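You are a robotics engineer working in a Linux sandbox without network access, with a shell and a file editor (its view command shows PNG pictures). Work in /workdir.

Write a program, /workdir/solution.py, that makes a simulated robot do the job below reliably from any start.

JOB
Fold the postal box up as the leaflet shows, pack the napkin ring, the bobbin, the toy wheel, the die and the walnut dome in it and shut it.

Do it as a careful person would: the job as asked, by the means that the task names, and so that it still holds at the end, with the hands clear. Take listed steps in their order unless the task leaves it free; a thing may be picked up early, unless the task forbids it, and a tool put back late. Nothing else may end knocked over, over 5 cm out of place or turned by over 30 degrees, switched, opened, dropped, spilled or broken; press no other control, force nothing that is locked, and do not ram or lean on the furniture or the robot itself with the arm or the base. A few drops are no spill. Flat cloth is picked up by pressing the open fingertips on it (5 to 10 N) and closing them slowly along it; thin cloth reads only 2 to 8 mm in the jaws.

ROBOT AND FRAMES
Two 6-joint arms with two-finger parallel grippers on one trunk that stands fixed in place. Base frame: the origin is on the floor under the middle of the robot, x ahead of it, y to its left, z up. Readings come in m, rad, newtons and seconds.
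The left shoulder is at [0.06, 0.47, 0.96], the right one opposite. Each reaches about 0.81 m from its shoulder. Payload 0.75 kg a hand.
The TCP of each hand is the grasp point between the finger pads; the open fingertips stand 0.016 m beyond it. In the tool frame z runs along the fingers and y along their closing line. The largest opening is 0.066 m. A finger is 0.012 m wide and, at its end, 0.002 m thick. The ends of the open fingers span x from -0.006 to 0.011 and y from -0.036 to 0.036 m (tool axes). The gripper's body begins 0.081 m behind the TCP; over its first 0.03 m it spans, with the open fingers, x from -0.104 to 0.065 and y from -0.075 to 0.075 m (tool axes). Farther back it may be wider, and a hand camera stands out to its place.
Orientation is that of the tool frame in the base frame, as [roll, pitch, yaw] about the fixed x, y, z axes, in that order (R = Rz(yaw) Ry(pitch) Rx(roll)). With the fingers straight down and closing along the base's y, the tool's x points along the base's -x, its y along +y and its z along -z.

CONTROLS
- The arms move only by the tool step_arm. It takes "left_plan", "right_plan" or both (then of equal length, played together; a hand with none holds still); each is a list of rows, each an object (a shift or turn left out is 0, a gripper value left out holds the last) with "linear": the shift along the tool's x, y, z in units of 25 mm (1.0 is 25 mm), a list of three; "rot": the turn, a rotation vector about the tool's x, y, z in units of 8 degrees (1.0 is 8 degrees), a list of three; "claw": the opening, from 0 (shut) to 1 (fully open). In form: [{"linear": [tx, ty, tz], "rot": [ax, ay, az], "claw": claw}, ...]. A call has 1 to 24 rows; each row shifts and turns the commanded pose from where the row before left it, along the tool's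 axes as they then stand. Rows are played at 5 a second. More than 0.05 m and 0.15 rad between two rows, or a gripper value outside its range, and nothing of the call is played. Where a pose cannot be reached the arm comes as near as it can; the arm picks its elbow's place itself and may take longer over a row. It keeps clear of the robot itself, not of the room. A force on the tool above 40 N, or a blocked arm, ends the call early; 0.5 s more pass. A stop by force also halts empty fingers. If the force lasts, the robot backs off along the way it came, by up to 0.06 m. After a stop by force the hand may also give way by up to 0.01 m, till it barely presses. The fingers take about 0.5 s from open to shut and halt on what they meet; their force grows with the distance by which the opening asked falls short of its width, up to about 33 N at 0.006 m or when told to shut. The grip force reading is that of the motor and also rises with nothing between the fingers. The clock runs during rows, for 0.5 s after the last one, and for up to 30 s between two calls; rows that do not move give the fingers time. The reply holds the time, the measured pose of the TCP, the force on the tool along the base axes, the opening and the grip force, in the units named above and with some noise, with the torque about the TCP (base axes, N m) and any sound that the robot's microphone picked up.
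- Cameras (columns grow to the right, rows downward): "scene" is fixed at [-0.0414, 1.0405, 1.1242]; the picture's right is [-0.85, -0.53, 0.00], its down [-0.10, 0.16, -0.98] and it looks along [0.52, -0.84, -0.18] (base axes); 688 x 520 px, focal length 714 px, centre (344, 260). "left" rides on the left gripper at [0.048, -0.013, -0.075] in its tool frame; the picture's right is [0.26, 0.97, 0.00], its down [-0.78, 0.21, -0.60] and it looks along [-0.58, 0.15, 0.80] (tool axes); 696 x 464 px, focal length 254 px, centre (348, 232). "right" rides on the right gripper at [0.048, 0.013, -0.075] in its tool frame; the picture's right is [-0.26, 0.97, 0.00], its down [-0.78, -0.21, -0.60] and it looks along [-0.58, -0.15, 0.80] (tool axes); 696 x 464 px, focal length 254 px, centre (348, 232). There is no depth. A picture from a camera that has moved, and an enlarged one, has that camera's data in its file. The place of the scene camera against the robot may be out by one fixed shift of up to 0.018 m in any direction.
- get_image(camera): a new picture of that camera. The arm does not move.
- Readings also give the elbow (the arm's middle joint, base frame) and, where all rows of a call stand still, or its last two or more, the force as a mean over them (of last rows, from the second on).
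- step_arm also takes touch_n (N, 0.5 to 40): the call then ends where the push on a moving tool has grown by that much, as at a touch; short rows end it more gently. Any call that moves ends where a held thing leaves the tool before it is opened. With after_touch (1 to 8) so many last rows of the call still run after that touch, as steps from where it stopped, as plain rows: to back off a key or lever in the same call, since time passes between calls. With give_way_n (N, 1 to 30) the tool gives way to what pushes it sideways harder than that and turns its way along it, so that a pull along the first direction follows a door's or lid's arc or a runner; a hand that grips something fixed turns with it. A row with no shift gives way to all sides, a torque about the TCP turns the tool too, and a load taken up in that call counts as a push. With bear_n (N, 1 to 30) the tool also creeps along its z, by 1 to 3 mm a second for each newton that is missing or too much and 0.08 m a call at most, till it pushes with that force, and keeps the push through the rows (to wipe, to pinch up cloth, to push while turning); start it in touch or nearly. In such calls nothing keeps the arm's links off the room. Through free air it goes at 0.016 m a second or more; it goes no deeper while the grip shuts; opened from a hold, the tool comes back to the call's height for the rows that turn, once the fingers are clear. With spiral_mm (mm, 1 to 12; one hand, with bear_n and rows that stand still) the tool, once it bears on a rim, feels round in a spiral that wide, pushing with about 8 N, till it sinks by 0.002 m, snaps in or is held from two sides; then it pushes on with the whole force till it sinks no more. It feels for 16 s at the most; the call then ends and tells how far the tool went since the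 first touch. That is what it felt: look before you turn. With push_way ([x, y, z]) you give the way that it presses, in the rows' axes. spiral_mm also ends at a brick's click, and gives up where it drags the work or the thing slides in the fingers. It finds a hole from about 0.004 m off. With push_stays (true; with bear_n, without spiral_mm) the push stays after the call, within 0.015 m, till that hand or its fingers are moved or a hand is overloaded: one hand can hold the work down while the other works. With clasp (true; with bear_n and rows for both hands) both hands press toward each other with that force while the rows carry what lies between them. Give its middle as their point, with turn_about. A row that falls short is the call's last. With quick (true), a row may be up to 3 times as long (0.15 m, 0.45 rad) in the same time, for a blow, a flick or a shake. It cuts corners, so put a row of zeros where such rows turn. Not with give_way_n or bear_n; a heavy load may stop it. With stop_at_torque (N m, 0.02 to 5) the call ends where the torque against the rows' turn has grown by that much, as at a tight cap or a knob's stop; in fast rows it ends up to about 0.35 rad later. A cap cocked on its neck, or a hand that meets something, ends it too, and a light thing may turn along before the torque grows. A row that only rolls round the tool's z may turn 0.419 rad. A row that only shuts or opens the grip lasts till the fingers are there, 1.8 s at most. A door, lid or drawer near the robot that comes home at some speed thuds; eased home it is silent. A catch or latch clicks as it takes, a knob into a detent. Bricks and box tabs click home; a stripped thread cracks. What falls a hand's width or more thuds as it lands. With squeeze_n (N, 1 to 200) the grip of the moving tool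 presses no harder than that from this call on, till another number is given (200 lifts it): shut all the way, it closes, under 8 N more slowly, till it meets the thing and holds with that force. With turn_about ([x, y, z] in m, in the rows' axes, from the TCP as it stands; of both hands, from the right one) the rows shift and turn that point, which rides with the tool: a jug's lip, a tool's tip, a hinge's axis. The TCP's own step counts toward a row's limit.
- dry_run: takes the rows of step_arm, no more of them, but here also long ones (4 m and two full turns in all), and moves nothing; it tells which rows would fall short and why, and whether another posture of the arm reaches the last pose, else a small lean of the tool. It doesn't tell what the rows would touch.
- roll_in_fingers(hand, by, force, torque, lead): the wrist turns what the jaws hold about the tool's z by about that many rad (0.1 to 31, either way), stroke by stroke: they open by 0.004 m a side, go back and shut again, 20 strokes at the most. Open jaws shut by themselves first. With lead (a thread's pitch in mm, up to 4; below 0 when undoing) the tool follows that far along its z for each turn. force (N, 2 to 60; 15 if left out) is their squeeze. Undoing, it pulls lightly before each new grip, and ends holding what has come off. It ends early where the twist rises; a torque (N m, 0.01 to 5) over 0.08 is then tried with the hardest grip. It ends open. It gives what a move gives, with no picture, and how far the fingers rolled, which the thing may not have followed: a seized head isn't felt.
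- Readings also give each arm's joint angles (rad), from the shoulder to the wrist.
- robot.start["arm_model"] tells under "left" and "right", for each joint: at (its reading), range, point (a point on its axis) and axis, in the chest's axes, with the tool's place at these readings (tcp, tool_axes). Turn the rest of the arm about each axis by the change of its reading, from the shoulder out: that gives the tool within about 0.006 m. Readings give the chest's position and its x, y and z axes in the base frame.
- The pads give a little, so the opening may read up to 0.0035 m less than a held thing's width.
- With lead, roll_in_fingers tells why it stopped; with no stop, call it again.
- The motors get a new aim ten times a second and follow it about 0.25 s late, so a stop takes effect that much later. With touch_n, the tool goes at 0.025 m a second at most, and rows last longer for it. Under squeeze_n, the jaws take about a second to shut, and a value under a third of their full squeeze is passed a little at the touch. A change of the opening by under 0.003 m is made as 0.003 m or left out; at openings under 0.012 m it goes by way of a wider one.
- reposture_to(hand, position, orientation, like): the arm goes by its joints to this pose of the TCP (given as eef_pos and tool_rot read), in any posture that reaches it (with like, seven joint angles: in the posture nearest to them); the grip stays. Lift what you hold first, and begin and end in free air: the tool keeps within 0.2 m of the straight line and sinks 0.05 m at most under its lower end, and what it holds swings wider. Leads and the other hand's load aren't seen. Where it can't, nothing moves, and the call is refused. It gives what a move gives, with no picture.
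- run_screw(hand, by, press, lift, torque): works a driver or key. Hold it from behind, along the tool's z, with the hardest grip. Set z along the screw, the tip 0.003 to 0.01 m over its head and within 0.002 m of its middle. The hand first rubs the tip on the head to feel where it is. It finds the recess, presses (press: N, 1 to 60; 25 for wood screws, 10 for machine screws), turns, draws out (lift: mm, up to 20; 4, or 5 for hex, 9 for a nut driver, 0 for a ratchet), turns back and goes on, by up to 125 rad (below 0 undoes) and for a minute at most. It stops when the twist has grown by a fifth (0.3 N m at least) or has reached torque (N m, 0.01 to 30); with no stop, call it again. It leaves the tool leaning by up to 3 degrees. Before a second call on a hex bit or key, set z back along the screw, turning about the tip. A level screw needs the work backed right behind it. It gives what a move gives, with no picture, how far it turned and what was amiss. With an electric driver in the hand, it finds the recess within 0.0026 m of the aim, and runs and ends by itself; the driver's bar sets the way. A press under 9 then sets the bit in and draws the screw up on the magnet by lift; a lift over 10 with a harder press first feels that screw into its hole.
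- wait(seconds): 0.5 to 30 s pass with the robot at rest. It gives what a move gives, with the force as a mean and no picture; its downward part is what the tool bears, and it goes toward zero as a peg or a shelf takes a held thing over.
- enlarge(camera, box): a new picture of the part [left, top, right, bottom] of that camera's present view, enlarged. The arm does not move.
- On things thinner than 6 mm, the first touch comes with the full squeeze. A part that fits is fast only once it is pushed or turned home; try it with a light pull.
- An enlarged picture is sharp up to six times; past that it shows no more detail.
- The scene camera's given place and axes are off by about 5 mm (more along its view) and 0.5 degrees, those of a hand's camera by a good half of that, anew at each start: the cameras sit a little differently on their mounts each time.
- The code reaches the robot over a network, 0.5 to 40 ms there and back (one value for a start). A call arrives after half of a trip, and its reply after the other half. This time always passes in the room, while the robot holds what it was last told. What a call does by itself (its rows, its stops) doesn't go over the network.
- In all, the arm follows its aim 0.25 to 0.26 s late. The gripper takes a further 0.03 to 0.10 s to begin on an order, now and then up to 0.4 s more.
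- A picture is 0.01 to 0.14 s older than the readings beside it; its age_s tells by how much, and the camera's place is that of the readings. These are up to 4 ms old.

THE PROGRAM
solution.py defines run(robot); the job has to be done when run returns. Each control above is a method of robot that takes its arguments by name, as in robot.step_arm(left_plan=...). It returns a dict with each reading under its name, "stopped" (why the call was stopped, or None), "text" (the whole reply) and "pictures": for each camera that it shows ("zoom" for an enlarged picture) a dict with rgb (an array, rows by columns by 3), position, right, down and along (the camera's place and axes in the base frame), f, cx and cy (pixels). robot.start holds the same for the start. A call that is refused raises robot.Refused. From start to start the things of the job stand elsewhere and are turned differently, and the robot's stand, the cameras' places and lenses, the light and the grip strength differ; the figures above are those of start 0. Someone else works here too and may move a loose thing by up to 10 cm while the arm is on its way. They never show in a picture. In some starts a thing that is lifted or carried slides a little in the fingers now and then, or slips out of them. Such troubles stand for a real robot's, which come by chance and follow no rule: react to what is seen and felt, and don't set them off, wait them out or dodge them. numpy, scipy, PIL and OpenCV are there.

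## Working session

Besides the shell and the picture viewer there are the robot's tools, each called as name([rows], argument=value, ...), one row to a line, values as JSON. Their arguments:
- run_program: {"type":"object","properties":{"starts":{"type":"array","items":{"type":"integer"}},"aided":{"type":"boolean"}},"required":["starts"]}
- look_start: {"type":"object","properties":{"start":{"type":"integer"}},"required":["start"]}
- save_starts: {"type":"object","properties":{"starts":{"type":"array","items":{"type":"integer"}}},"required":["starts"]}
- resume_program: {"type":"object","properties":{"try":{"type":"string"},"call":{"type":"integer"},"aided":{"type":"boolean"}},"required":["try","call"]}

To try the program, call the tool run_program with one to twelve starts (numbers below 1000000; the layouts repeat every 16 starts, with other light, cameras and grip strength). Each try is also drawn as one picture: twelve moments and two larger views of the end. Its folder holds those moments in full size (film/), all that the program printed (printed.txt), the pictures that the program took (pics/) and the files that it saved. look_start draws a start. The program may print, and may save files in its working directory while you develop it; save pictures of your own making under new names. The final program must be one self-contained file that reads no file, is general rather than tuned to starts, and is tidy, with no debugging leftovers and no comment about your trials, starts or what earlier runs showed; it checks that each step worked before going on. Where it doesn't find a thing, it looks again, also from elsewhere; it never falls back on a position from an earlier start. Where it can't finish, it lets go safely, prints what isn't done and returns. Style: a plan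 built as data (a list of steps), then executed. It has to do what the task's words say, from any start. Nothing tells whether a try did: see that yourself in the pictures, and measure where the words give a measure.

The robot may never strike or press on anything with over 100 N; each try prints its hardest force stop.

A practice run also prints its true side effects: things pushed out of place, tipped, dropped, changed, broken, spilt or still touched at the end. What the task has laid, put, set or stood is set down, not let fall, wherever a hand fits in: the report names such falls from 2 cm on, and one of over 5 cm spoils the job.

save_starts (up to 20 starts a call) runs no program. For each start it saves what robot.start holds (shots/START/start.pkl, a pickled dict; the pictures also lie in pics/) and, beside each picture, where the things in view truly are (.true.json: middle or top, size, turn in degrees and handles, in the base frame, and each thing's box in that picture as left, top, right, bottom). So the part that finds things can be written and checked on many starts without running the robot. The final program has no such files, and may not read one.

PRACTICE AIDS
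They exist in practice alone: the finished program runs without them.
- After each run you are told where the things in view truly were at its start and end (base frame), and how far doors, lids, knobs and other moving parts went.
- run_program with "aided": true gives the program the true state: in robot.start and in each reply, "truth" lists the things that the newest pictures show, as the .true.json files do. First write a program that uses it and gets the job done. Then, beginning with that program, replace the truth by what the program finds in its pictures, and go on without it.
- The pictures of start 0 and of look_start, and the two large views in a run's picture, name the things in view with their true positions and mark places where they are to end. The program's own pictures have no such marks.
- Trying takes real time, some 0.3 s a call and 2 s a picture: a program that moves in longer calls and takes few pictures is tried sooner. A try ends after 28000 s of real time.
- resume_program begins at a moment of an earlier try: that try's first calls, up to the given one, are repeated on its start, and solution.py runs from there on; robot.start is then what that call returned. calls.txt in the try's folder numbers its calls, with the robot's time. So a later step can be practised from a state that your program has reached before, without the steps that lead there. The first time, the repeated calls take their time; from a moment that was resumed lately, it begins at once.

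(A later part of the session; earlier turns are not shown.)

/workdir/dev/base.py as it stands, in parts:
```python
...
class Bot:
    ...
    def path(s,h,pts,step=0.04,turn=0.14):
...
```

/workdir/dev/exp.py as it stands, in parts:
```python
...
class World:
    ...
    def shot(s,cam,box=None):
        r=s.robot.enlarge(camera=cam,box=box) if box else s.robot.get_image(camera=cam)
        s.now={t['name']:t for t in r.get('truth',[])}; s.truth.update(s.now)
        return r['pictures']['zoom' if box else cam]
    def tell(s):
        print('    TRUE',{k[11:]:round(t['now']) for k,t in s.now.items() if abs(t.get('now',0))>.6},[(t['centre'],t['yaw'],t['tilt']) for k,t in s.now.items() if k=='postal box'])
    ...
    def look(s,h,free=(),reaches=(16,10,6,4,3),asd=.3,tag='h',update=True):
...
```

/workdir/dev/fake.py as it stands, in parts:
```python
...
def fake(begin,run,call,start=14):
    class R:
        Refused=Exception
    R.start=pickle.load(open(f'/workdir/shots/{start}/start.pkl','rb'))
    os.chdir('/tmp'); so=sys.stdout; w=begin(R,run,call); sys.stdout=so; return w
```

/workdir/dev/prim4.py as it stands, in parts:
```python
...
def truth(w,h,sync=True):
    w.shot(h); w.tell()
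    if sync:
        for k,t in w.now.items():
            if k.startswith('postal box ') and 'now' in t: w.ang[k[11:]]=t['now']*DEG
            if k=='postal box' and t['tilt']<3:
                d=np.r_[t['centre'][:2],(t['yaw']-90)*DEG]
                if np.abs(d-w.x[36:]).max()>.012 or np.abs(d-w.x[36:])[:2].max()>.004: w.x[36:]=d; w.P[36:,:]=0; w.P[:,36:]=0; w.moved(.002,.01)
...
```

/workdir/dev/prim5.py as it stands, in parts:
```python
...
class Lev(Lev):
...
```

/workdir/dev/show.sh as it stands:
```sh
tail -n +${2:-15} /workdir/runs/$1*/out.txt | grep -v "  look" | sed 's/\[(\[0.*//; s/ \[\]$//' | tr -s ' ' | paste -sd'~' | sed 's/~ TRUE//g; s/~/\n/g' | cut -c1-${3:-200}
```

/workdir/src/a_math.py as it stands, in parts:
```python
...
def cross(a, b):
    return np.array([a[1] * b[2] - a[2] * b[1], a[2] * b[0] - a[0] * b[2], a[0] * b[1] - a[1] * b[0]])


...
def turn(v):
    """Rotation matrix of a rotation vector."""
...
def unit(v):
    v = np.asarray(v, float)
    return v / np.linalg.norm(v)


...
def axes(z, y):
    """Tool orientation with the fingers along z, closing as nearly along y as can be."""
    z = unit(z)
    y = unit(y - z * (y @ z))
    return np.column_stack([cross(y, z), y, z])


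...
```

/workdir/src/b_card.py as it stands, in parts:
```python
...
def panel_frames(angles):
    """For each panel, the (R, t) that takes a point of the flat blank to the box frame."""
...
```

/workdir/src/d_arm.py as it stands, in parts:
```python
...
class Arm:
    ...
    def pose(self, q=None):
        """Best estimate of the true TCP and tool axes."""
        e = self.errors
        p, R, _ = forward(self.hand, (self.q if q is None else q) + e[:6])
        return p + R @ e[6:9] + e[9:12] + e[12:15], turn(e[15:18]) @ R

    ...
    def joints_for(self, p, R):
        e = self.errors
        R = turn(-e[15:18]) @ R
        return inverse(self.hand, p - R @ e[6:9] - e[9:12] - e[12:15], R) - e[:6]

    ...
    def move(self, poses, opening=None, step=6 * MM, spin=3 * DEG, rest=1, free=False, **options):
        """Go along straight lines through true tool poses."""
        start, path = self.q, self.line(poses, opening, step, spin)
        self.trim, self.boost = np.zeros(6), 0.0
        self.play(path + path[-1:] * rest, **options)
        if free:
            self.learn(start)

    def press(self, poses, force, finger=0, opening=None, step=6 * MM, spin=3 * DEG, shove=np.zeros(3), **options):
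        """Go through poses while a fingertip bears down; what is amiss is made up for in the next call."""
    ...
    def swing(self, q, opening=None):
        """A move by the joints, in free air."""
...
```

resume_program(try="046_start14", call=146, aided=true)

```text
start 14: the program ran to its end; ended at 235 s after 49 calls; force stops 0; side effects: none; picture: runs/047_start14/film.png
truly, at the start (base frame, m): postal box middle [0.531, -0.196, 0.741], turned -175.0 degrees; napkin ring middle [0.456, 0.033, 0.754], turned -90.0 degrees; postal box inside top [0.531, -0.197, 0.743], turned -175.0 degrees; bobbin middle [0.549, 0.169, 0.756], turned -86.0 degrees; toy wheel middle [0.604, 0.059, 0.75], turned -82.0 degrees; die middle [0.572, 0.23, 0.755], turned -72.0 degrees; walnut dome middle [0.642, 0.137, 0.754], turned -84.0 degrees; postal box right side middle [0.428, -0.205, 0.741], turned to 0.0 degrees (shut 90.0, open 0.0); postal box right front ear middle [0.418, -0.095, 0.741], turned to -0.0 degrees (shut 90.0, open 0.0); postal box right back ear middle [0.438, -0.312, 0.741], turned to 0.0 degrees (shut 90.0, open 0.0); postal box front wall middle [0.521, -0.088, 0.741], turned to -0.0 degrees (shut 90.0, open 0.0); postal box wall top middle [0.519, -0.063, 0.741], turned to 0.0 degrees (shut 90.0, open 0.0); postal box inner wall middle [0.517, -0.039, 0.741], turned to 0.0 degrees (shut 90.0, open 0.0); postal box back wall middle [0.54, -0.304, 0.741], turned to -0.0 degrees (shut 90.0, open 0.0); brass corner pin middle [0.347, 0.433, 0.788], turned -90.0 degrees; brass corner pin middle [0.299, 0.433, 0.788], turned -90.0 degrees
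truly, at the end (base frame, m): postal box middle [0.537, -0.333, 0.741], turned -172.0 degrees; napkin ring middle [0.456, 0.033, 0.754], turned -90.0 degrees; postal box inside top [0.537, -0.334, 0.743], turned -172.0 degrees; bobbin middle [0.549, 0.169, 0.756], turned -86.0 degrees; toy wheel middle [0.604, 0.059, 0.75], turned -82.0 degrees; die middle [0.572, 0.23, 0.755], turned -72.0 degrees; walnut dome middle [0.642, 0.137, 0.754], turned -84.0 degrees; postal box right side middle [0.452, -0.344, 0.763], turned to 79.1 degrees (shut 90.0, open 0.0); postal box right back ear middle [0.466, -0.451, 0.762], turned to -2.3 degrees (shut 90.0, open 0.0); postal box right front ear middle [0.436, -0.235, 0.762], turned to -2.4 degrees (shut 90.0, open 0.0); postal box front wall middle [0.523, -0.225, 0.742], turned to 0.3 degrees (shut 90.0, open 0.0); postal box back wall middle [0.551, -0.44, 0.741], turned to -0.0 degrees (shut 90.0, open 0.0); postal box wall top middle [0.519, -0.201, 0.742], turned to -0.2 degrees (shut 90.0, open 0.0); postal box left side middle [0.639, -0.319, 0.742], turned to 0.5 degrees (shut 90.0, open 0.0); postal box inner wall middle [0.516, -0.176, 0.742], turned to -0.0 degrees (shut 90.0, open 0.0); postal box left back ear middle [0.653, -0.426, 0.742], turned to 0.3 degrees (shut 90.0, open 0.0)
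truly, parts that move: postal box right side turns from 90 (shut) to 0 (open) degrees: 0 at the start, 0 to 142.2 on the way, 79.1 at the end; postal box right front ear turns from 90 (shut) to 0 (open) degrees: -0 at the start, -15.5 to 0.3 on the way, -2.4 at the end; postal box right back ear turns from 90 (shut) to 0 (open) degrees: 0 at the start, -15.7 to 0.4 on the way, -2.3 at the end; postal box front wall turns from 90 (shut) to 0 (open) degrees: -0 at the start, -0 to 0.5 on the way, 0.3 at the end; postal box wall top turns from 90 (shut) to 0 (open) degrees: 0 at the start, -0.2 to 0 on the way, -0.2 at the end; postal box inner wall turns from 90 (shut) to 0 (open) degrees: 0 at the start, 0 to 0 on the way, -0 at the end; postal box back wall turns from 90 (shut) to 0 (open) degrees: -0 at the start, -0.1 to 0.2 on the way, -0 at the end; postal box left back ear turns from 90 (shut) to 0 (open) degrees: 0.3 at the start, 0.3 to 0.3 on the way, 0.3 at the end
```

```bash
cd /workdir; bash dev/show.sh 047 1 130
```

```text
ROLL right side 31 125 {'right side': 31}  {'right side': 31} 
 press: in -23.5 -0.2 al -0.2 out 42.4 -0.2 F 1 -0 18 T 0.47 w 66.0 S 0 e 0.0 b 0 
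 8 56 o 47.2 phi 58.3: in -22.8 -0.3 al -0.3 out 26.2 9.7 F 6 -0 24 T -0.71 w 49.5 S 6 e 0.2 b 1 
 19 74 o 41.8 phi 79.1: in -22.8 -0.2 al -0.3 out 17.1 16.2 F 10 -1 28 T -0.68 w 42.1 S 0 e 0.2 b 0 
 29 90 o 36.4 phi 94.9: in -23.3 0.2 al -0.1 out 8.9 21.0 F 14 -3 28 T -0.43 w 36.8 S 0 e 0.4 b -1 
 40 105 o 30.9 phi 110.4: in -24.5 0.5 al -0.2 out -0.8 22.9 F 18 -2 27 T -0.18 w 30.6 S 0 e 0.8 b -1 
 40 115 o 23.7 phi 121.4: in -24.8 0.6 al -0.0 out -7.6 17.8 F 16 -2 26 T -0.05 w 22.3 S 0 e 0.6 b -1 
 40 125 o 16.5 phi 136.2: in -24.6 0.5 al 0.0 out -12.1 13.8 F 11 -1 24 T 0.10 w 16.1 S 5 e 0.4 b -0  {'right side': 70, 'right ba
MARK 170
ROLL right side 70 141 {'right side': 70, 'right back ear': -1, 'right front ear': -1}  {'right side': 70, 'right back ear': -1, '
 press: in -44.8 -0.7 al -0.7 out 20.1 -0.5 F 2 -2 19 T 0.48 w 64.9 S 0 e 0.2 b -0 
 8 81 o 51.3 phi 83.7: in -43.5 -0.6 al -0.7 out 7.3 9.5 F 3 -2 22 T -0.77 w 51.3 S 1 e 0.2 b 2 
 19 90 o 51.3 phi 94.5: in -43.7 -0.8 al -0.6 out 3.7 18.0 F 9 -3 26 T -0.65 w 49.9 S 0 e 0.3 b 2 
 29 98 o 50.5 phi 102.8: in -44.1 -0.4 al -0.6 out -1.3 26.2 F 13 -4 29 T -0.49 w 48.8 S 0 e 0.5 b 1 
 40 105 o 48.5 phi 109.9: in -45.1 -0.3 al -0.2 out -8.3 33.2 F 17 -4 27 T -0.27 w 47.8 S 0 e 0.5 b 0 
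 40 123 o 35.3 phi 130.0: in -44.5 -0.3 al 0.1 out -19.1 23.6 F 13 -2 28 T -0.13 w 32.9 S 0 e 0.5 b -1 
 40 141 o 25.5 phi 142.2: in -43.8 0.2 al 0.2 out -24.2 19.5 F 11 -4 25 T 0.09 w 25.5 S 5 e 0.1 b 0  {'right side': 79, 'right bac
MARK 195
MARK 195
```

```bash
cd /workdir; cat > dev/prim6.py <<'E'
from prim5 import *
def finger_pts(top=50):
    """corners of a finger's cross sections: x, distance out from the pad's tip, height over the tip (mm)"""
    hs=np.arange(0,top+1,2.)
    return np.array([(x,y,h) for h in hs for x in (-2.08-.36*h,7.6+.203*h) for y in (.1*h,2.7+.43*h)])
FP=finger_pts()
def straddle(P,Q,t,flip,lean=0):
    """tool pose (box frame, mm) with one fingertip on P and the other above Q, tilted by t degrees; and the opening"""
    c=unit(np.r_[Q-P,0]); o=np.linalg.norm(Q-P)/np.cos(t*DEG); T=turn(cross(c,UP)*t*DEG)
    R=axes(T@-UP,flip*(T@c))@turn(Y_*lean*DEG); z=1.5+max(0,2*np.sin(t*DEG))+4.8*abs(np.sin(lean*DEG))
    return np.r_[P,z]-R@(TIP/MM-Y_*flip*o/2),R,o
def ear_path(name,ang,flip,end=176,rho=27,lean=0,th0=0,pa=72,T=26):
    su=1 if 'front' in name else -1; sv=1 if 'right' in name else -1; L=55 if su>0 else 49
    H=np.array([83.2*su,81.5*sv]); pol=lambda r,a:H+r*np.array([su*np.cos(a*DEG),-sv*np.sin(a*DEG)])
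    P=pol(L+5,pa); path=[]
    for th in np.r_[th0-14,np.arange(th0,end,6),end]:
        t=np.interp(th,(95,140),(0,T)); side=name.split()[0]+' side'
        Rp,tp=panel_frames({side:min(ang[side],np.interp(th,(0,20,90),(ang[side],88*DEG,ang[side]))),name:th*DEG})[name]; tp=tp/MM; dl=12
        for k in range(8):
            p,R,o=straddle(P,pol(rho,th-dl),t,flip,lean)
            X=p+np.c_[FP[:,0],flip*(o/2+FP[:,1]),16-FP[:,2]]@R.T; Y=(X-tp)@Rp
            ok=(Y[:,1]*sv<122.4)&(Y[:,0]*su>84); dl+=.8*(Y[ok,2].max()+1.5)/rho/DEG
        path.append((p*MM,R,o*MM,th,dl,X[ok][Y[ok,2].argmax()]))
    return path
def ear(w,h,name,flip,N=14,**k):
    a=w.arms[h]; print('EAR',name); path=ear_path(name,w.ang,flip,th0=round(w.ang.get(name,0)/DEG),**k)
    at=lambda i,z=0:(*w.W(path[i][0]+UP*z*MM,path[i][1]),min(.066,path[i][2]))
    a.swing(a.joints_for(*at(0,75)[:2]),at(0)[2]); w.look(h,reaches=(24,16,10,6,4,3)); truth(w,h)
    a.move([at(0,50)],free=True); a.move([at(0,10)],free=True); a.move([at(0)],step=3*MM,rest=0); a.press([at(0)],N,-flip*.9); w.rep(h,'down')
    for ii in np.array_split(np.arange(1,len(path)),6):
        a.press([at(i) for i in ii],N,-flip,squeeze_n=12,spin=6*DEG,step=8*MM); w.rep(h,f'ear {path[ii[-1]][3]:.0f}'); w.shot(h); w.tell()
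    back=[i for i in range(len(path)) if path[i][3]>=80][::-1]
    a.press([at(i) for i in back[::2]],N*.7,-flip,spin=8*DEG,step=10*MM); a.move([at(back[-1],70)],step=12*MM); truth(w,h)
E
python - <<'E'
import sys; sys.path.insert(0,'/workdir/dev')
from prim6 import *; from fake import fake
w=fake(begin,'047',195); a=w.arms['right']; w.x[36:38]=.485,-.36; w.ang['left side']=78*DEG
for x in ear_path('right front ear',w.ang,1)[::2]: print(x[3],round(x[4]),round(x[2]*1e3),x[5].round())
for n in ('right front ear','right back ear','left front ear','left back ear'):
  for fl in (1,-1):
    P=ear_path(n,w.ang,fl); print(n,fl,round(max(x[2] for x in P)*1e3),[a.joints_for(*w.W(*P[i][:2])).round(2) for i in (0,-1)])
for fl in (1,-1):
    l=Lev(w,'left side',-10,fl,0); print([a.joints_for(*l.pose(t,66,-19,z)).round(2) for t,z in ((-3,60),(-3,1),(40,1))])
E
```

```text
-14 22 73 [123. 100.  38.]
6 12 61 [129.  86.  40.]
18 15 56 [98. 86. 40.]
30 19 53 [98. 82. 40.]
42 24 49 [97. 79. 42.]
54 28 46 [95. 75. 42.]
66 32 42 [93. 72. 44.]
78 34 38 [89. 67. 44.]
90 36 35 [85. 79. 42.]
102 40 34 [81. 72. 43.]
114 31 35 [71. 59. 45.]
126 8 48 [60. 55. 46.]
138 1 60 [65. 68. 29.]
150 -1 68 [61. 73. 33.]
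162 -2 74 [59. 79. 36.]
174 -2 80 [58. 85. 39.]
right front ear 1 81 [array([ 0.53,  0.56,  1.85,  0.  ,  0.76, -1.11]), array([ 0.53,  0.78,  1.41, -0.12,  1.41, -1.78])]
right front ear -1 81 [array([0.52, 0.55, 1.86, 0.  , 0.75, 2.03]), array([ 0.52,  0.78,  1.4 , -0.13,  1.42,  1.36])]
right back ear 1 74 [array([ 0.01,  0.49,  1.98,  0.  ,  0.69, -1.76]), array([-0.05,  0.7 ,  1.58,  0.24,  1.29, -1.13])]
right back ear -1 74 [array([-0.01,  0.5 ,  1.98,  0.  ,  0.69,  1.38]), array([-0.07,  0.69,  1.6 ,  0.23,  1.29,  2.  ])]
left front ear 1 81 [array([0.43, 0.85, 1.26, 0.  , 1.06, 1.84]), array([ 0.56,  0.67,  1.63, -0.63,  0.74,  3.16])]
left front ear -1 81 [array([ 0.44,  0.86,  1.24,  0.  ,  1.07, -1.28]), array([ 0.56,  0.69,  1.6 , -0.62,  0.76,  0.01])]
left back ear 1 74 [array([0.03, 0.8 , 1.36, 0.  , 1.01, 1.55]), array([-0.08,  0.63,  1.73,  0.67,  0.63,  0.15])]
left back ear -1 74 [array([ 0.04,  0.8 ,  1.36,  0.  ,  1.01, -1.56]), array([-0.07,  0.62,  1.76,  0.68,  0.62, -3.  ])]
[array([0.24, 0.85, 1.05, 0.01, 1.32, 1.7 ]), array([0.24, 0.95, 1.07, 0.01, 1.2 , 1.7 ]), array([ 0.28,  0.6 ,  1.92, -2.27,  0.15, -2.29])]
[array([ 0.25,  0.85,  1.04,  0.01,  1.32, -1.43]), array([ 0.25,  0.95,  1.06,  0.01,  1.21, -1.43]), array([ 0.3 ,  0.6 ,  1.92, -2.19,  0.16,  0.78])]
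```

```bash
cd /workdir; ls; ls dev src; wc -l src/*.py dev/*.py; cat solution.py
```

```text
dev
pics
runs
shots
solution.py
src
start0
summ.py
dev:
__pycache__
base.py
cal1.pkl
cal1.py
cal2.py
cal3.py
card.py
env1.py
exp.py
fake.py
fing1.py
geo1.py
geo2.py
geo3.py
id.py
id2.py
id3.py
jl.py
jl2.py
mont.py
mount.py
prim.py
prim2.py
prim3.py
prim4.py
prim5.py
prim6.py
show.sh
true_poses.npy

src:
a_math.py
b_card.py
c_vision.py
d_arm.py
   63 src/a_math.py
   94 src/b_card.py
  164 src/c_vision.py
  216 src/d_arm.py
   73 dev/base.py
   17 dev/cal1.py
   34 dev/cal2.py
   21 dev/cal3.py
  141 dev/card.py
   29 dev/env1.py
   68 dev/exp.py
    6 dev/fake.py
   54 dev/fing1.py
   44 dev/geo1.py
   13 dev/geo2.py
   23 dev/geo3.py
   26 dev/id.py
   26 dev/id2.py
    7 dev/id3.py
   18 dev/jl.py
    7 dev/jl2.py
   13 dev/mont.py
   15 dev/mount.py
  132 dev/prim.py
   31 dev/prim2.py
   82 dev/prim3.py
  100 dev/prim4.py
   57 dev/prim5.py
   33 dev/prim6.py
 1607 total
import sys; sys.path.insert(0,'/workdir/dev')
from prim5 import *
def run(robot):
    w=begin(robot,'046',146); a=w.arms['right']; h='right'
    try:
        Lev(w,'right side',0,1,0).ladder(141,2); mark(w)
    except Failed as e: print('FAILED',e)
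    finally: w.done()
```

```bash
cd /workdir; cat src/a_math.py src/b_card.py src/d_arm.py
```

```text
import re

import cv2
import numpy as np
from scipy.optimize import least_squares
from scipy.spatial.transform import Rotation

MM = 1e-3
DEG = np.pi / 180
X_, Y_, UP = np.eye(3)
TABLE = 0.74                    # height of the table top
HALF = 1.5 * MM                 # half the thickness of the card


class Failed(Exception):
    """A step could not be carried out."""


def cross(a, b):
    return np.array([a[1] * b[2] - a[2] * b[1], a[2] * b[0] - a[0] * b[2], a[0] * b[1] - a[1] * b[0]])


def skew(v):
    return np.array([[0, -v[2], v[1]], [v[2], 0, -v[0]], [-v[1], v[0], 0]])


def turn(v):
    """Rotation matrix of a rotation vector."""
    angle = np.sqrt(v[0] ** 2 + v[1] ** 2 + v[2] ** 2)
    if angle < 1e-12:
        return np.eye(3)
    k = skew(np.asarray(v) / angle)
    return np.eye(3) + np.sin(angle) * k + (1 - np.cos(angle)) * k @ k


def turn_of(R):
    """Rotation vector of a rotation matrix."""
    return Rotation.from_matrix(R).as_rotvec()


def unit(v):
    v = np.asarray(v, float)
    return v / np.linalg.norm(v)


def wrap(a):
    return (a + np.pi) % (2 * np.pi) - np.pi


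def axes(z, y):
    """Tool orientation with the fingers along z, closing as nearly along y as can be."""
    z = unit(z)
    y = unit(y - z * (y @ z))
    return np.column_stack([cross(y, z), y, z])


def inside(poly, pts):
    """Which of the 2D points lie in the polygon."""
    a, b = poly[None], np.roll(poly, -1, 0)[None]
    x, y = pts[:, 0, None], pts[:, 1, None]
    dy = b[..., 1] - a[..., 1]
    at = a[..., 0] + (y - a[..., 1]) * (b[..., 0] - a[..., 0]) / np.where(dy == 0, 1, dy)
    return (((a[..., 1] > y) != (b[..., 1] > y)) & (x < at)).sum(1) % 2 == 1


# ---------------------------------------------------------------- the blank
# Box frame: origin in the middle of the base, x towards the front wall, y towards the right side.

def make_panels():
    panels = {}

    def add(name, parent, hinge, out, outline, creases):
        out = np.array([*out, 0.0])
        panels[name] = dict(parent=parent, at=np.array([*hinge, 0]) * MM, out=out, axis=cross(out, UP),
                            poly=np.array(outline, float) * MM, creases=creases)

    def both(half):
        return half + [(u, -v) for u, v in half[::-1]]

    def one(half, s):
        return [(u, s * v) for u, v in half]

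    add("base", None, (0, 0), (1, 0), both([(86.7, 81.5), (-86.6, 81.5)]), {0, 1, 2, 3})
    for s, side in ((1, "right"), (-1, "left")):
        add(f"{side} side", "base", (0, s * 81.5), (0, s),
            one([(83, 81.5), (83, 124.5), (-83, 124.5), (-83, 81.5)], s), {0, 2, 3})
        add(f"{side} front ear", f"{side} side", (83.2, s * 103.5), (1, 0),
            one([(83, 84.7), (138.4, 84.7), (138.4, 112.1), (118, 122.4), (83, 122.4)], s), {4})
        add(f"{side} back ear", f"{side} side", (-83.2, s * 103.5), (-1, 0),
            one([(-83, 84.7), (-132.3, 84.7), (-132.3, 112.4), (-112.7, 122.5), (-83, 122.5)], s), {4})
    add("front wall", "base", (86.7, 0), (1, 0), both([(86.7, 81.5), (92, 82.7), (129.5, 82.7)]), {2, 5})
    add("wall top", "front wall", (129.5, 0), (1, 0), both([(129.5, 78.8), (136.5, 78.7)]), {1, 3})
    add("inner wall", "wall top", (136.5, 0), (1, 0),
        both([(136.5, 78.6), (176.4, 75.8), (176.4, 62), (179.4, 60), (179.4, 29), (176.4, 27)]), {11})
    add("back wall", "base", (-86.6, 0), (-1, 0), both([(-86.6, 81.6), (-129.7, 81.6)]), {1, 3})
    add("lid", "back wall", (-129.7, 0), (-1, 0), both([(-129.7, 77.5), (-292.4, 77.5)]), {0, 1, 2, 3})
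    for s, side in ((1, "right"), (-1, "left")):
        add(f"{side} lid wing", "lid", (-211, s * 77), (0, s),
            one([(-134.6, 77.5), (-136.1, 84.2), (-140.7, 91.2), (-148, 97.6), (-158.1, 104.6), (-173, 112),
                 (-270.9, 112), (-285.1, 77.5)], s), {7})
    add("lid flap", "lid", (-292.4, 0), (-1, 0), both([(-292.4, 72.7), (-326.4, 59.9)]), {3})
    return panels


PANELS = make_panels()
NAMES = list(PANELS)
SLOTS = [np.array([(77.6, s * 26.4), (81.8, s * 26.4), (81.8, s * 63), (77.6, s * 63)]) * MM for s in (1, -1)]


def carried_by(name):
    """Indices of the panels that move when this one turns."""
    out = [NAMES.index(name)]
    for other, panel in PANELS.items():
        if panel["parent"] == name:
            out += carried_by(other)
    return out


def make_edge_points(step=3.5 * MM):
    """Points on the cut edges of the flat blank, with their outward normals and panel indices."""
    rows = []
    for k, panel in enumerate(PANELS.values()):
        loops = [(panel["poly"], panel["creases"], 1)] + [(slot, (), -1) for slot in SLOTS if k == 0]
        for poly, creases, sense in loops:
            ahead = np.roll(poly, -1, 0)
            sense *= np.sign((poly[:, 0] * ahead[:, 1] - poly[:, 1] * ahead[:, 0]).sum())
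            for i, (a, b) in enumerate(zip(poly, ahead)):
                length = np.linalg.norm(b - a)
                if i in creases or length < 4 * MM:
                    continue
                t, n = (b - a) / length, max(1, round((length - 2 * MM) / step))
                for j in range(n):
                    u, v = a + t * (MM + (length - 2 * MM) * (j + 0.5) / n)
                    rows.append((u, v, 0, t[1] * sense, -t[0] * sense, 0, k))
    rows = np.array(rows)
    return rows[:, :3], rows[:, 3:6], rows[:, 6].astype(int)


CARRIED = {name: carried_by(name) for name in NAMES}
EDGE_AT, EDGE_OUT, EDGE_PANEL = make_edge_points()


def panel_frames(angles):
    """For each panel, the (R, t) that takes a point of the flat blank to the box frame."""
    frames = {"base": (np.eye(3), np.zeros(3))}
    for name, panel in list(PANELS.items())[1:]:
        R0, t0 = frames[panel["parent"]]
        R = turn(panel["axis"] * angles.get(name, 0.0))
        frames[name] = (R0 @ R, t0 + R0 @ (panel["at"] - R @ panel["at"]))
    return frames


def crease(name, angles):
    """A panel's crease in the box frame: middle, direction of the unfolded panel, its inner normal, axis."""
    panel = PANELS[name]
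    R, t = panel_frames(angles)[panel["parent"]]
    return R @ panel["at"] + t, R @ panel["out"], R[:, 2], R @ panel["axis"]


# ---------------------------------------------------------------- the arms

JOINTS = [0, 1, 3, 4, 5, 6]     # the six real joints among the seven readings
STIFFNESS = np.array([140, 265, 250, 55, 70, 10.4])             # N m / rad
DRAG = np.array([2, 20, 7, 3, 5, 3]) * 1e-3                     # lag of a joint that moves on, rad
PRESSED_DRAG = np.array([2, 10, 5, 3, 5, 3]) * 1e-3             # the same while a press takes the arm's weight
PRESSED_BIAS = np.array([0, 16, -6, 0, 0, 0]) * 1e-3
OPEN = 0.066                    # largest opening
TIP = np.array([2.75, 0, 16]) * MM                              # between the fingertips, tool frame


def shoulder(hand):
    return np.array([0.06, 0.47 if hand == "left" else -0.47, 0.96])


def forward(hand, q):
    """TCP, tool axes and Jacobian at these joint angles."""
    s = -1 if hand == "left" else 1
    p, R, points, spin = shoulder(hand), np.eye(3), [], []
    links = ((0, 0, 0), (0.06, 0, 0.3), (0, 0, 0.3), (0, 0, 0), (0, 0, 0), (0, 0, 0.2))
    for angle, axis, link in zip(q, (s * UP, Y_, Y_, s * UP, Y_, s * UP), links):
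        points.append(p)
        spin.append(R @ axis)
        R = R @ turn(axis * angle)
        p = p + R @ link
    return p, R, np.vstack([np.cross(spin, p - np.array(points)).T, np.array(spin).T])


def inverse(hand, p, R):
    """Joint angles (elbow up, wrist bent down) for tool poses; NaN where they are out of reach."""
    s = -1 if hand == "left" else 1
    w = p - 0.2 * R[..., 2] - shoulder(hand)
    r = np.hypot(w[..., 0], w[..., 1])
    far, upper, bend = np.hypot(r, w[..., 2]), np.hypot(0.06, 0.3), np.arctan2(0.06, 0.3)
    with np.errstate(invalid="ignore"):
        lift = np.arctan2(r, w[..., 2]) - np.arccos((upper ** 2 + far ** 2 - 0.09) / (2 * upper * far)) - bend
        elbow = np.pi - np.arccos((upper ** 2 + 0.09 - far ** 2) / (0.6 * upper)) + bend
    waist = np.arctan2(w[..., 1], w[..., 0])
    cw, sw, ce, se = np.cos(waist), np.sin(waist), np.cos(lift + elbow), np.sin(lift + elbow)
    forearm = np.stack([np.stack(row, -1) for row in (
        (cw * ce, sw * ce, -se), (-sw, cw, 0 * cw), (cw * se, sw * se, ce))], -2)
    M = forearm @ R
    return np.stack([s * waist, lift, elbow, s * np.arctan2(M[..., 1, 2], M[..., 0, 2]),
                     np.arccos(np.clip(M[..., 2, 2], -1, 1)), s * np.arctan2(M[..., 2, 1], -M[..., 2, 0])], -1)


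def pressing(J, lag):
    """The downward force that a lag of the three big joints stands for."""
    return -np.linalg.solve(J[:3, :3].T, (STIFFNESS * lag)[:3])[2]


class Arm:
    """One arm: its readings, its calibration, and moves that allow for its joints' friction."""

    def __init__(self, robot, hand, errors):
        self.robot, self.hand = robot, hand
        self.errors = errors    # joint offsets, tool shift, base shift, and what is left over near here
        self.read(robot.start)
        sag = self.q[[1, 2, 4]].sum() - np.pi                   # the hand starts out told to point straight down
        self.command = forward(hand, (self.q - sag * np.array([0, 0.65, 0.3, 0, 0.05, 0])) * [1, 1, 1, 0, 1, 1])[:2]
        self.goal = self.q.copy()
        self.opening = OPEN
        self.sense = np.zeros(6)                                # the way that each joint last moved
        self.bias = np.array([0, -18, 0, 0, 0, 0]) * 1e-3       # lag that is left in free air
        self.trim = np.zeros(6)                                 # lag that is left under a press
        self.boost = 0.0                                        # force that a press has fallen short by
        self.travel = 0.0
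        self.mount = nominal_mount(hand)

    def read(self, reply):
        h = self.hand
        R = Rotation.from_euler("xyz", reply[h + "_tool_rot"]).as_matrix()
        self.q = inverse(h, np.array(reply[h + "_eef_pos"]), R)
        joints = np.array(reply[h + "_joint angles"])[JOINTS]
        if not np.abs(self.q - joints).max() < 0.02:
            self.q = joints
        self.force = np.array(reply.get(h + "_mean force", reply[h + "_force"]))
        self.torque = np.array(reply[h + "_wrist_torque"])
        self.width = reply[h + "_grip_width"]
        self.squeeze = reply[h + "_finger_force"]
        self.text = reply["text"]

    def pose(self, q=None):
        """Best estimate of the true TCP and tool axes."""
        e = self.errors
        p, R, _ = forward(self.hand, (self.q if q is None else q) + e[:6])
        return p + R @ e[6:9] + e[9:12] + e[12:15], turn(e[15:18]) @ R

    def tip(self, finger=0):
        """Where a fingertip (1 or -1 along the tool's y), or the point between them, is."""
        p, R = self.pose()
        return p + R @ (TIP + Y_ * finger * self.width / 2)

    def joints_for(self, p, R):
        e = self.errors
        R = turn(-e[15:18]) @ R
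        return inverse(self.hand, p - R @ e[6:9] - e[9:12] - e[12:15], R) - e[:6]

    def rows(self, q, opening, force=0.0, finger=0, shove=np.zeros(3)):
        """Rows that lead on to these joint angles, with what friction and a press on a fingertip ask for."""
        change = q - self.goal
        self.sense = np.clip(self.sense + change / 0.002, -1, 1)
        self.travel += np.abs(change).max()
        self.goal = q
        aim = q + self.bias + DRAG * self.sense
        if force:
            _, R, J = forward(self.hand, q)
            lever = R @ (TIP + Y_ * finger * self.width / 2)
            load = -J.T @ np.r_[UP, cross(lever, UP)] / STIFFNESS
            aim = q + self.bias + min(force / 14, 1) * PRESSED_BIAS + PRESSED_DRAG * self.sense + self.trim
            aim += load * force + load * (self.boost - pressing(J, self.trim)) * [1, 1, 1, 0, 0, 0]
            aim += J.T @ np.r_[shove, cross(lever, shove)] / STIFFNESS
        p, R, _ = forward(self.hand, aim)
        (p0, R0), rows = self.command, []
        shift, spin = p - p0, turn_of(R0.T @ R)
        n = int(max(np.linalg.norm(shift) / 0.049, np.linalg.norm(spin) / 0.145)) + 1
        for k in range(n):
            rows.append({"linear": (R0.T @ shift / n / 0.025).tolist(), "rot": (spin / n / (8 * DEG)).tolist()})
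            if opening != self.opening:
                rows[-1]["claw"] = float(np.clip((self.opening + (opening - self.opening) * (k + 1) / n) / OPEN, 0, 1))
            R0 = R0 @ turn(spin / n)
        self.command, self.opening = (p, R), opening
        return rows

    def play(self, path, **options):
        """Go through a list of aims. Card that leaves the fingers is no reason to stay stopped."""
        path = list(path)
        while path:
            rows, ends = [], []
            while len(ends) < len(path) and len(rows) < 19:
                rows += self.rows(*path[len(ends)])
                ends.append(len(rows))
            reply = self.robot.step_arm(**{self.hand + "_plan": rows}, **options)
            self.read(reply)
            done = len(ends)
            if reply["stopped"]:
                self.command, self.goal = forward(self.hand, self.q)[:2], self.q.copy()
                if "left the tool" not in reply["stopped"]:
                    raise Failed(f"the {self.hand} arm was {reply['stopped']}")
                row = re.search(r"row (\d+)", reply["stopped"])
                done, self.opening = np.searchsorted(ends, int(row[1]) if row else len(rows)), self.width
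            del path[:done]

    def line(self, poses, opening, step, spin):
        """Joint angles and openings along straight lines through poses, each (p, R) or (p, R, opening)."""
        (p0, R0), o0, path = self.pose(self.goal), self.opening, []
        for p, R, *given in poses:
            o = given[0] if given else o0 if opening is None else opening
            w = turn_of(R0.T @ R)
            n = int(max(np.linalg.norm(p - p0) / step, np.linalg.norm(w) / spin)) + 1
            for t in np.arange(1, n + 1) / n:
                q = self.joints_for(p0 + (p - p0) * t, R0 @ turn(w * t))
                if np.isnan(q).any():
                    raise Failed(f"out of the {self.hand} arm's reach")
                path.append((q, o if t == 1 else o0 + (o - o0) * t))
            p0, R0, o0 = p, R, o
        return path

    def learn(self, start):
        """After a move in free air, take the lag that is left into the joints' bias."""
        moved = (np.abs(self.q - start) > 0.004) & (np.abs(self.sense) == 1)
        self.bias += np.where(moved, 0.8, 0.5) * np.clip(self.goal - self.q, -0.03, 0.03)

    def move(self, poses, opening=None, step=6 * MM, spin=3 * DEG, rest=1, free=False, **options):
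        """Go along straight lines through true tool poses."""
        start, path = self.q, self.line(poses, opening, step, spin)
        self.trim, self.boost = np.zeros(6), 0.0
        self.play(path + path[-1:] * rest, **options)
        if free:
            self.learn(start)

    def press(self, poses, force, finger=0, opening=None, step=6 * MM, spin=3 * DEG, shove=np.zeros(3), **options):
        """Go through poses while a fingertip bears down; what is amiss is made up for in the next call."""
        if not self.trim.any():
            self.sense[1:3] = 0
        qs, openings = zip(*self.line(poses, opening, step, spin))
        if openings[-1] != self.opening:                        # the fingers answer a row sooner than the arm
            qs, openings = qs + qs[-1:], (self.opening,) + openings
        self.play([(q, o, force, finger, shove) for q, o in zip(qs, openings)], **options)
        self.adapt(force)

    def adapt(self, force):
        J, miss = forward(self.hand, self.q)[2], self.goal - self.q
        miss -= np.linalg.lstsq(J, np.eye(6)[2] * (J[2] @ miss), rcond=0.01)[0]
        self.trim = np.clip(self.trim + 0.6 * miss, -0.06, 0.06)
        self.boost = np.clip(self.boost + 0.6 * (force - self.force[2]), -14, 20)

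    def swing(self, q, opening=None):
        """A move by the joints, in free air."""
        if np.isnan(q).any():
            raise Failed(f"out of the {self.hand} arm's reach")
        start, q0 = self.q, self.goal
        reach = np.abs(q - q0) * [1, 1, 1, 0.6, 0.6, 0.6]
        n = int(reach.max() / 0.07) + 1
        opening = self.opening if opening is None else opening
        ts = (1 - np.cos(np.pi * np.arange(1, n + 2) / (n + 1))) / 2
        self.play([(q0 + (q - q0) * t, opening) for t in [*ts, 1]])
        self.learn(start)

    def settle(self, p, R, within=0.8 * MM, tries=3):
        """Come to rest at a pose in free air."""
        for _ in range(tries):
            self.move([(p, R)], free=True)
            now, axes_now = self.pose()
            if np.linalg.norm(now - p) < within and np.linalg.norm(turn_of(axes_now @ R.T)) < 0.7 * DEG:
                break

    def grip(self, opening, **options):
        rows = [{"linear": [0, 0, 0], "claw": opening / OPEN}, {"linear": [0, 0, 0]}]
        reply = self.robot.step_arm(**{self.hand + "_plan": rows}, **options)
        self.read(reply)
        self.opening = opening
        if reply["stopped"]:
            self.command, self.goal = forward(self.hand, self.q)[:2], self.q.copy()
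```

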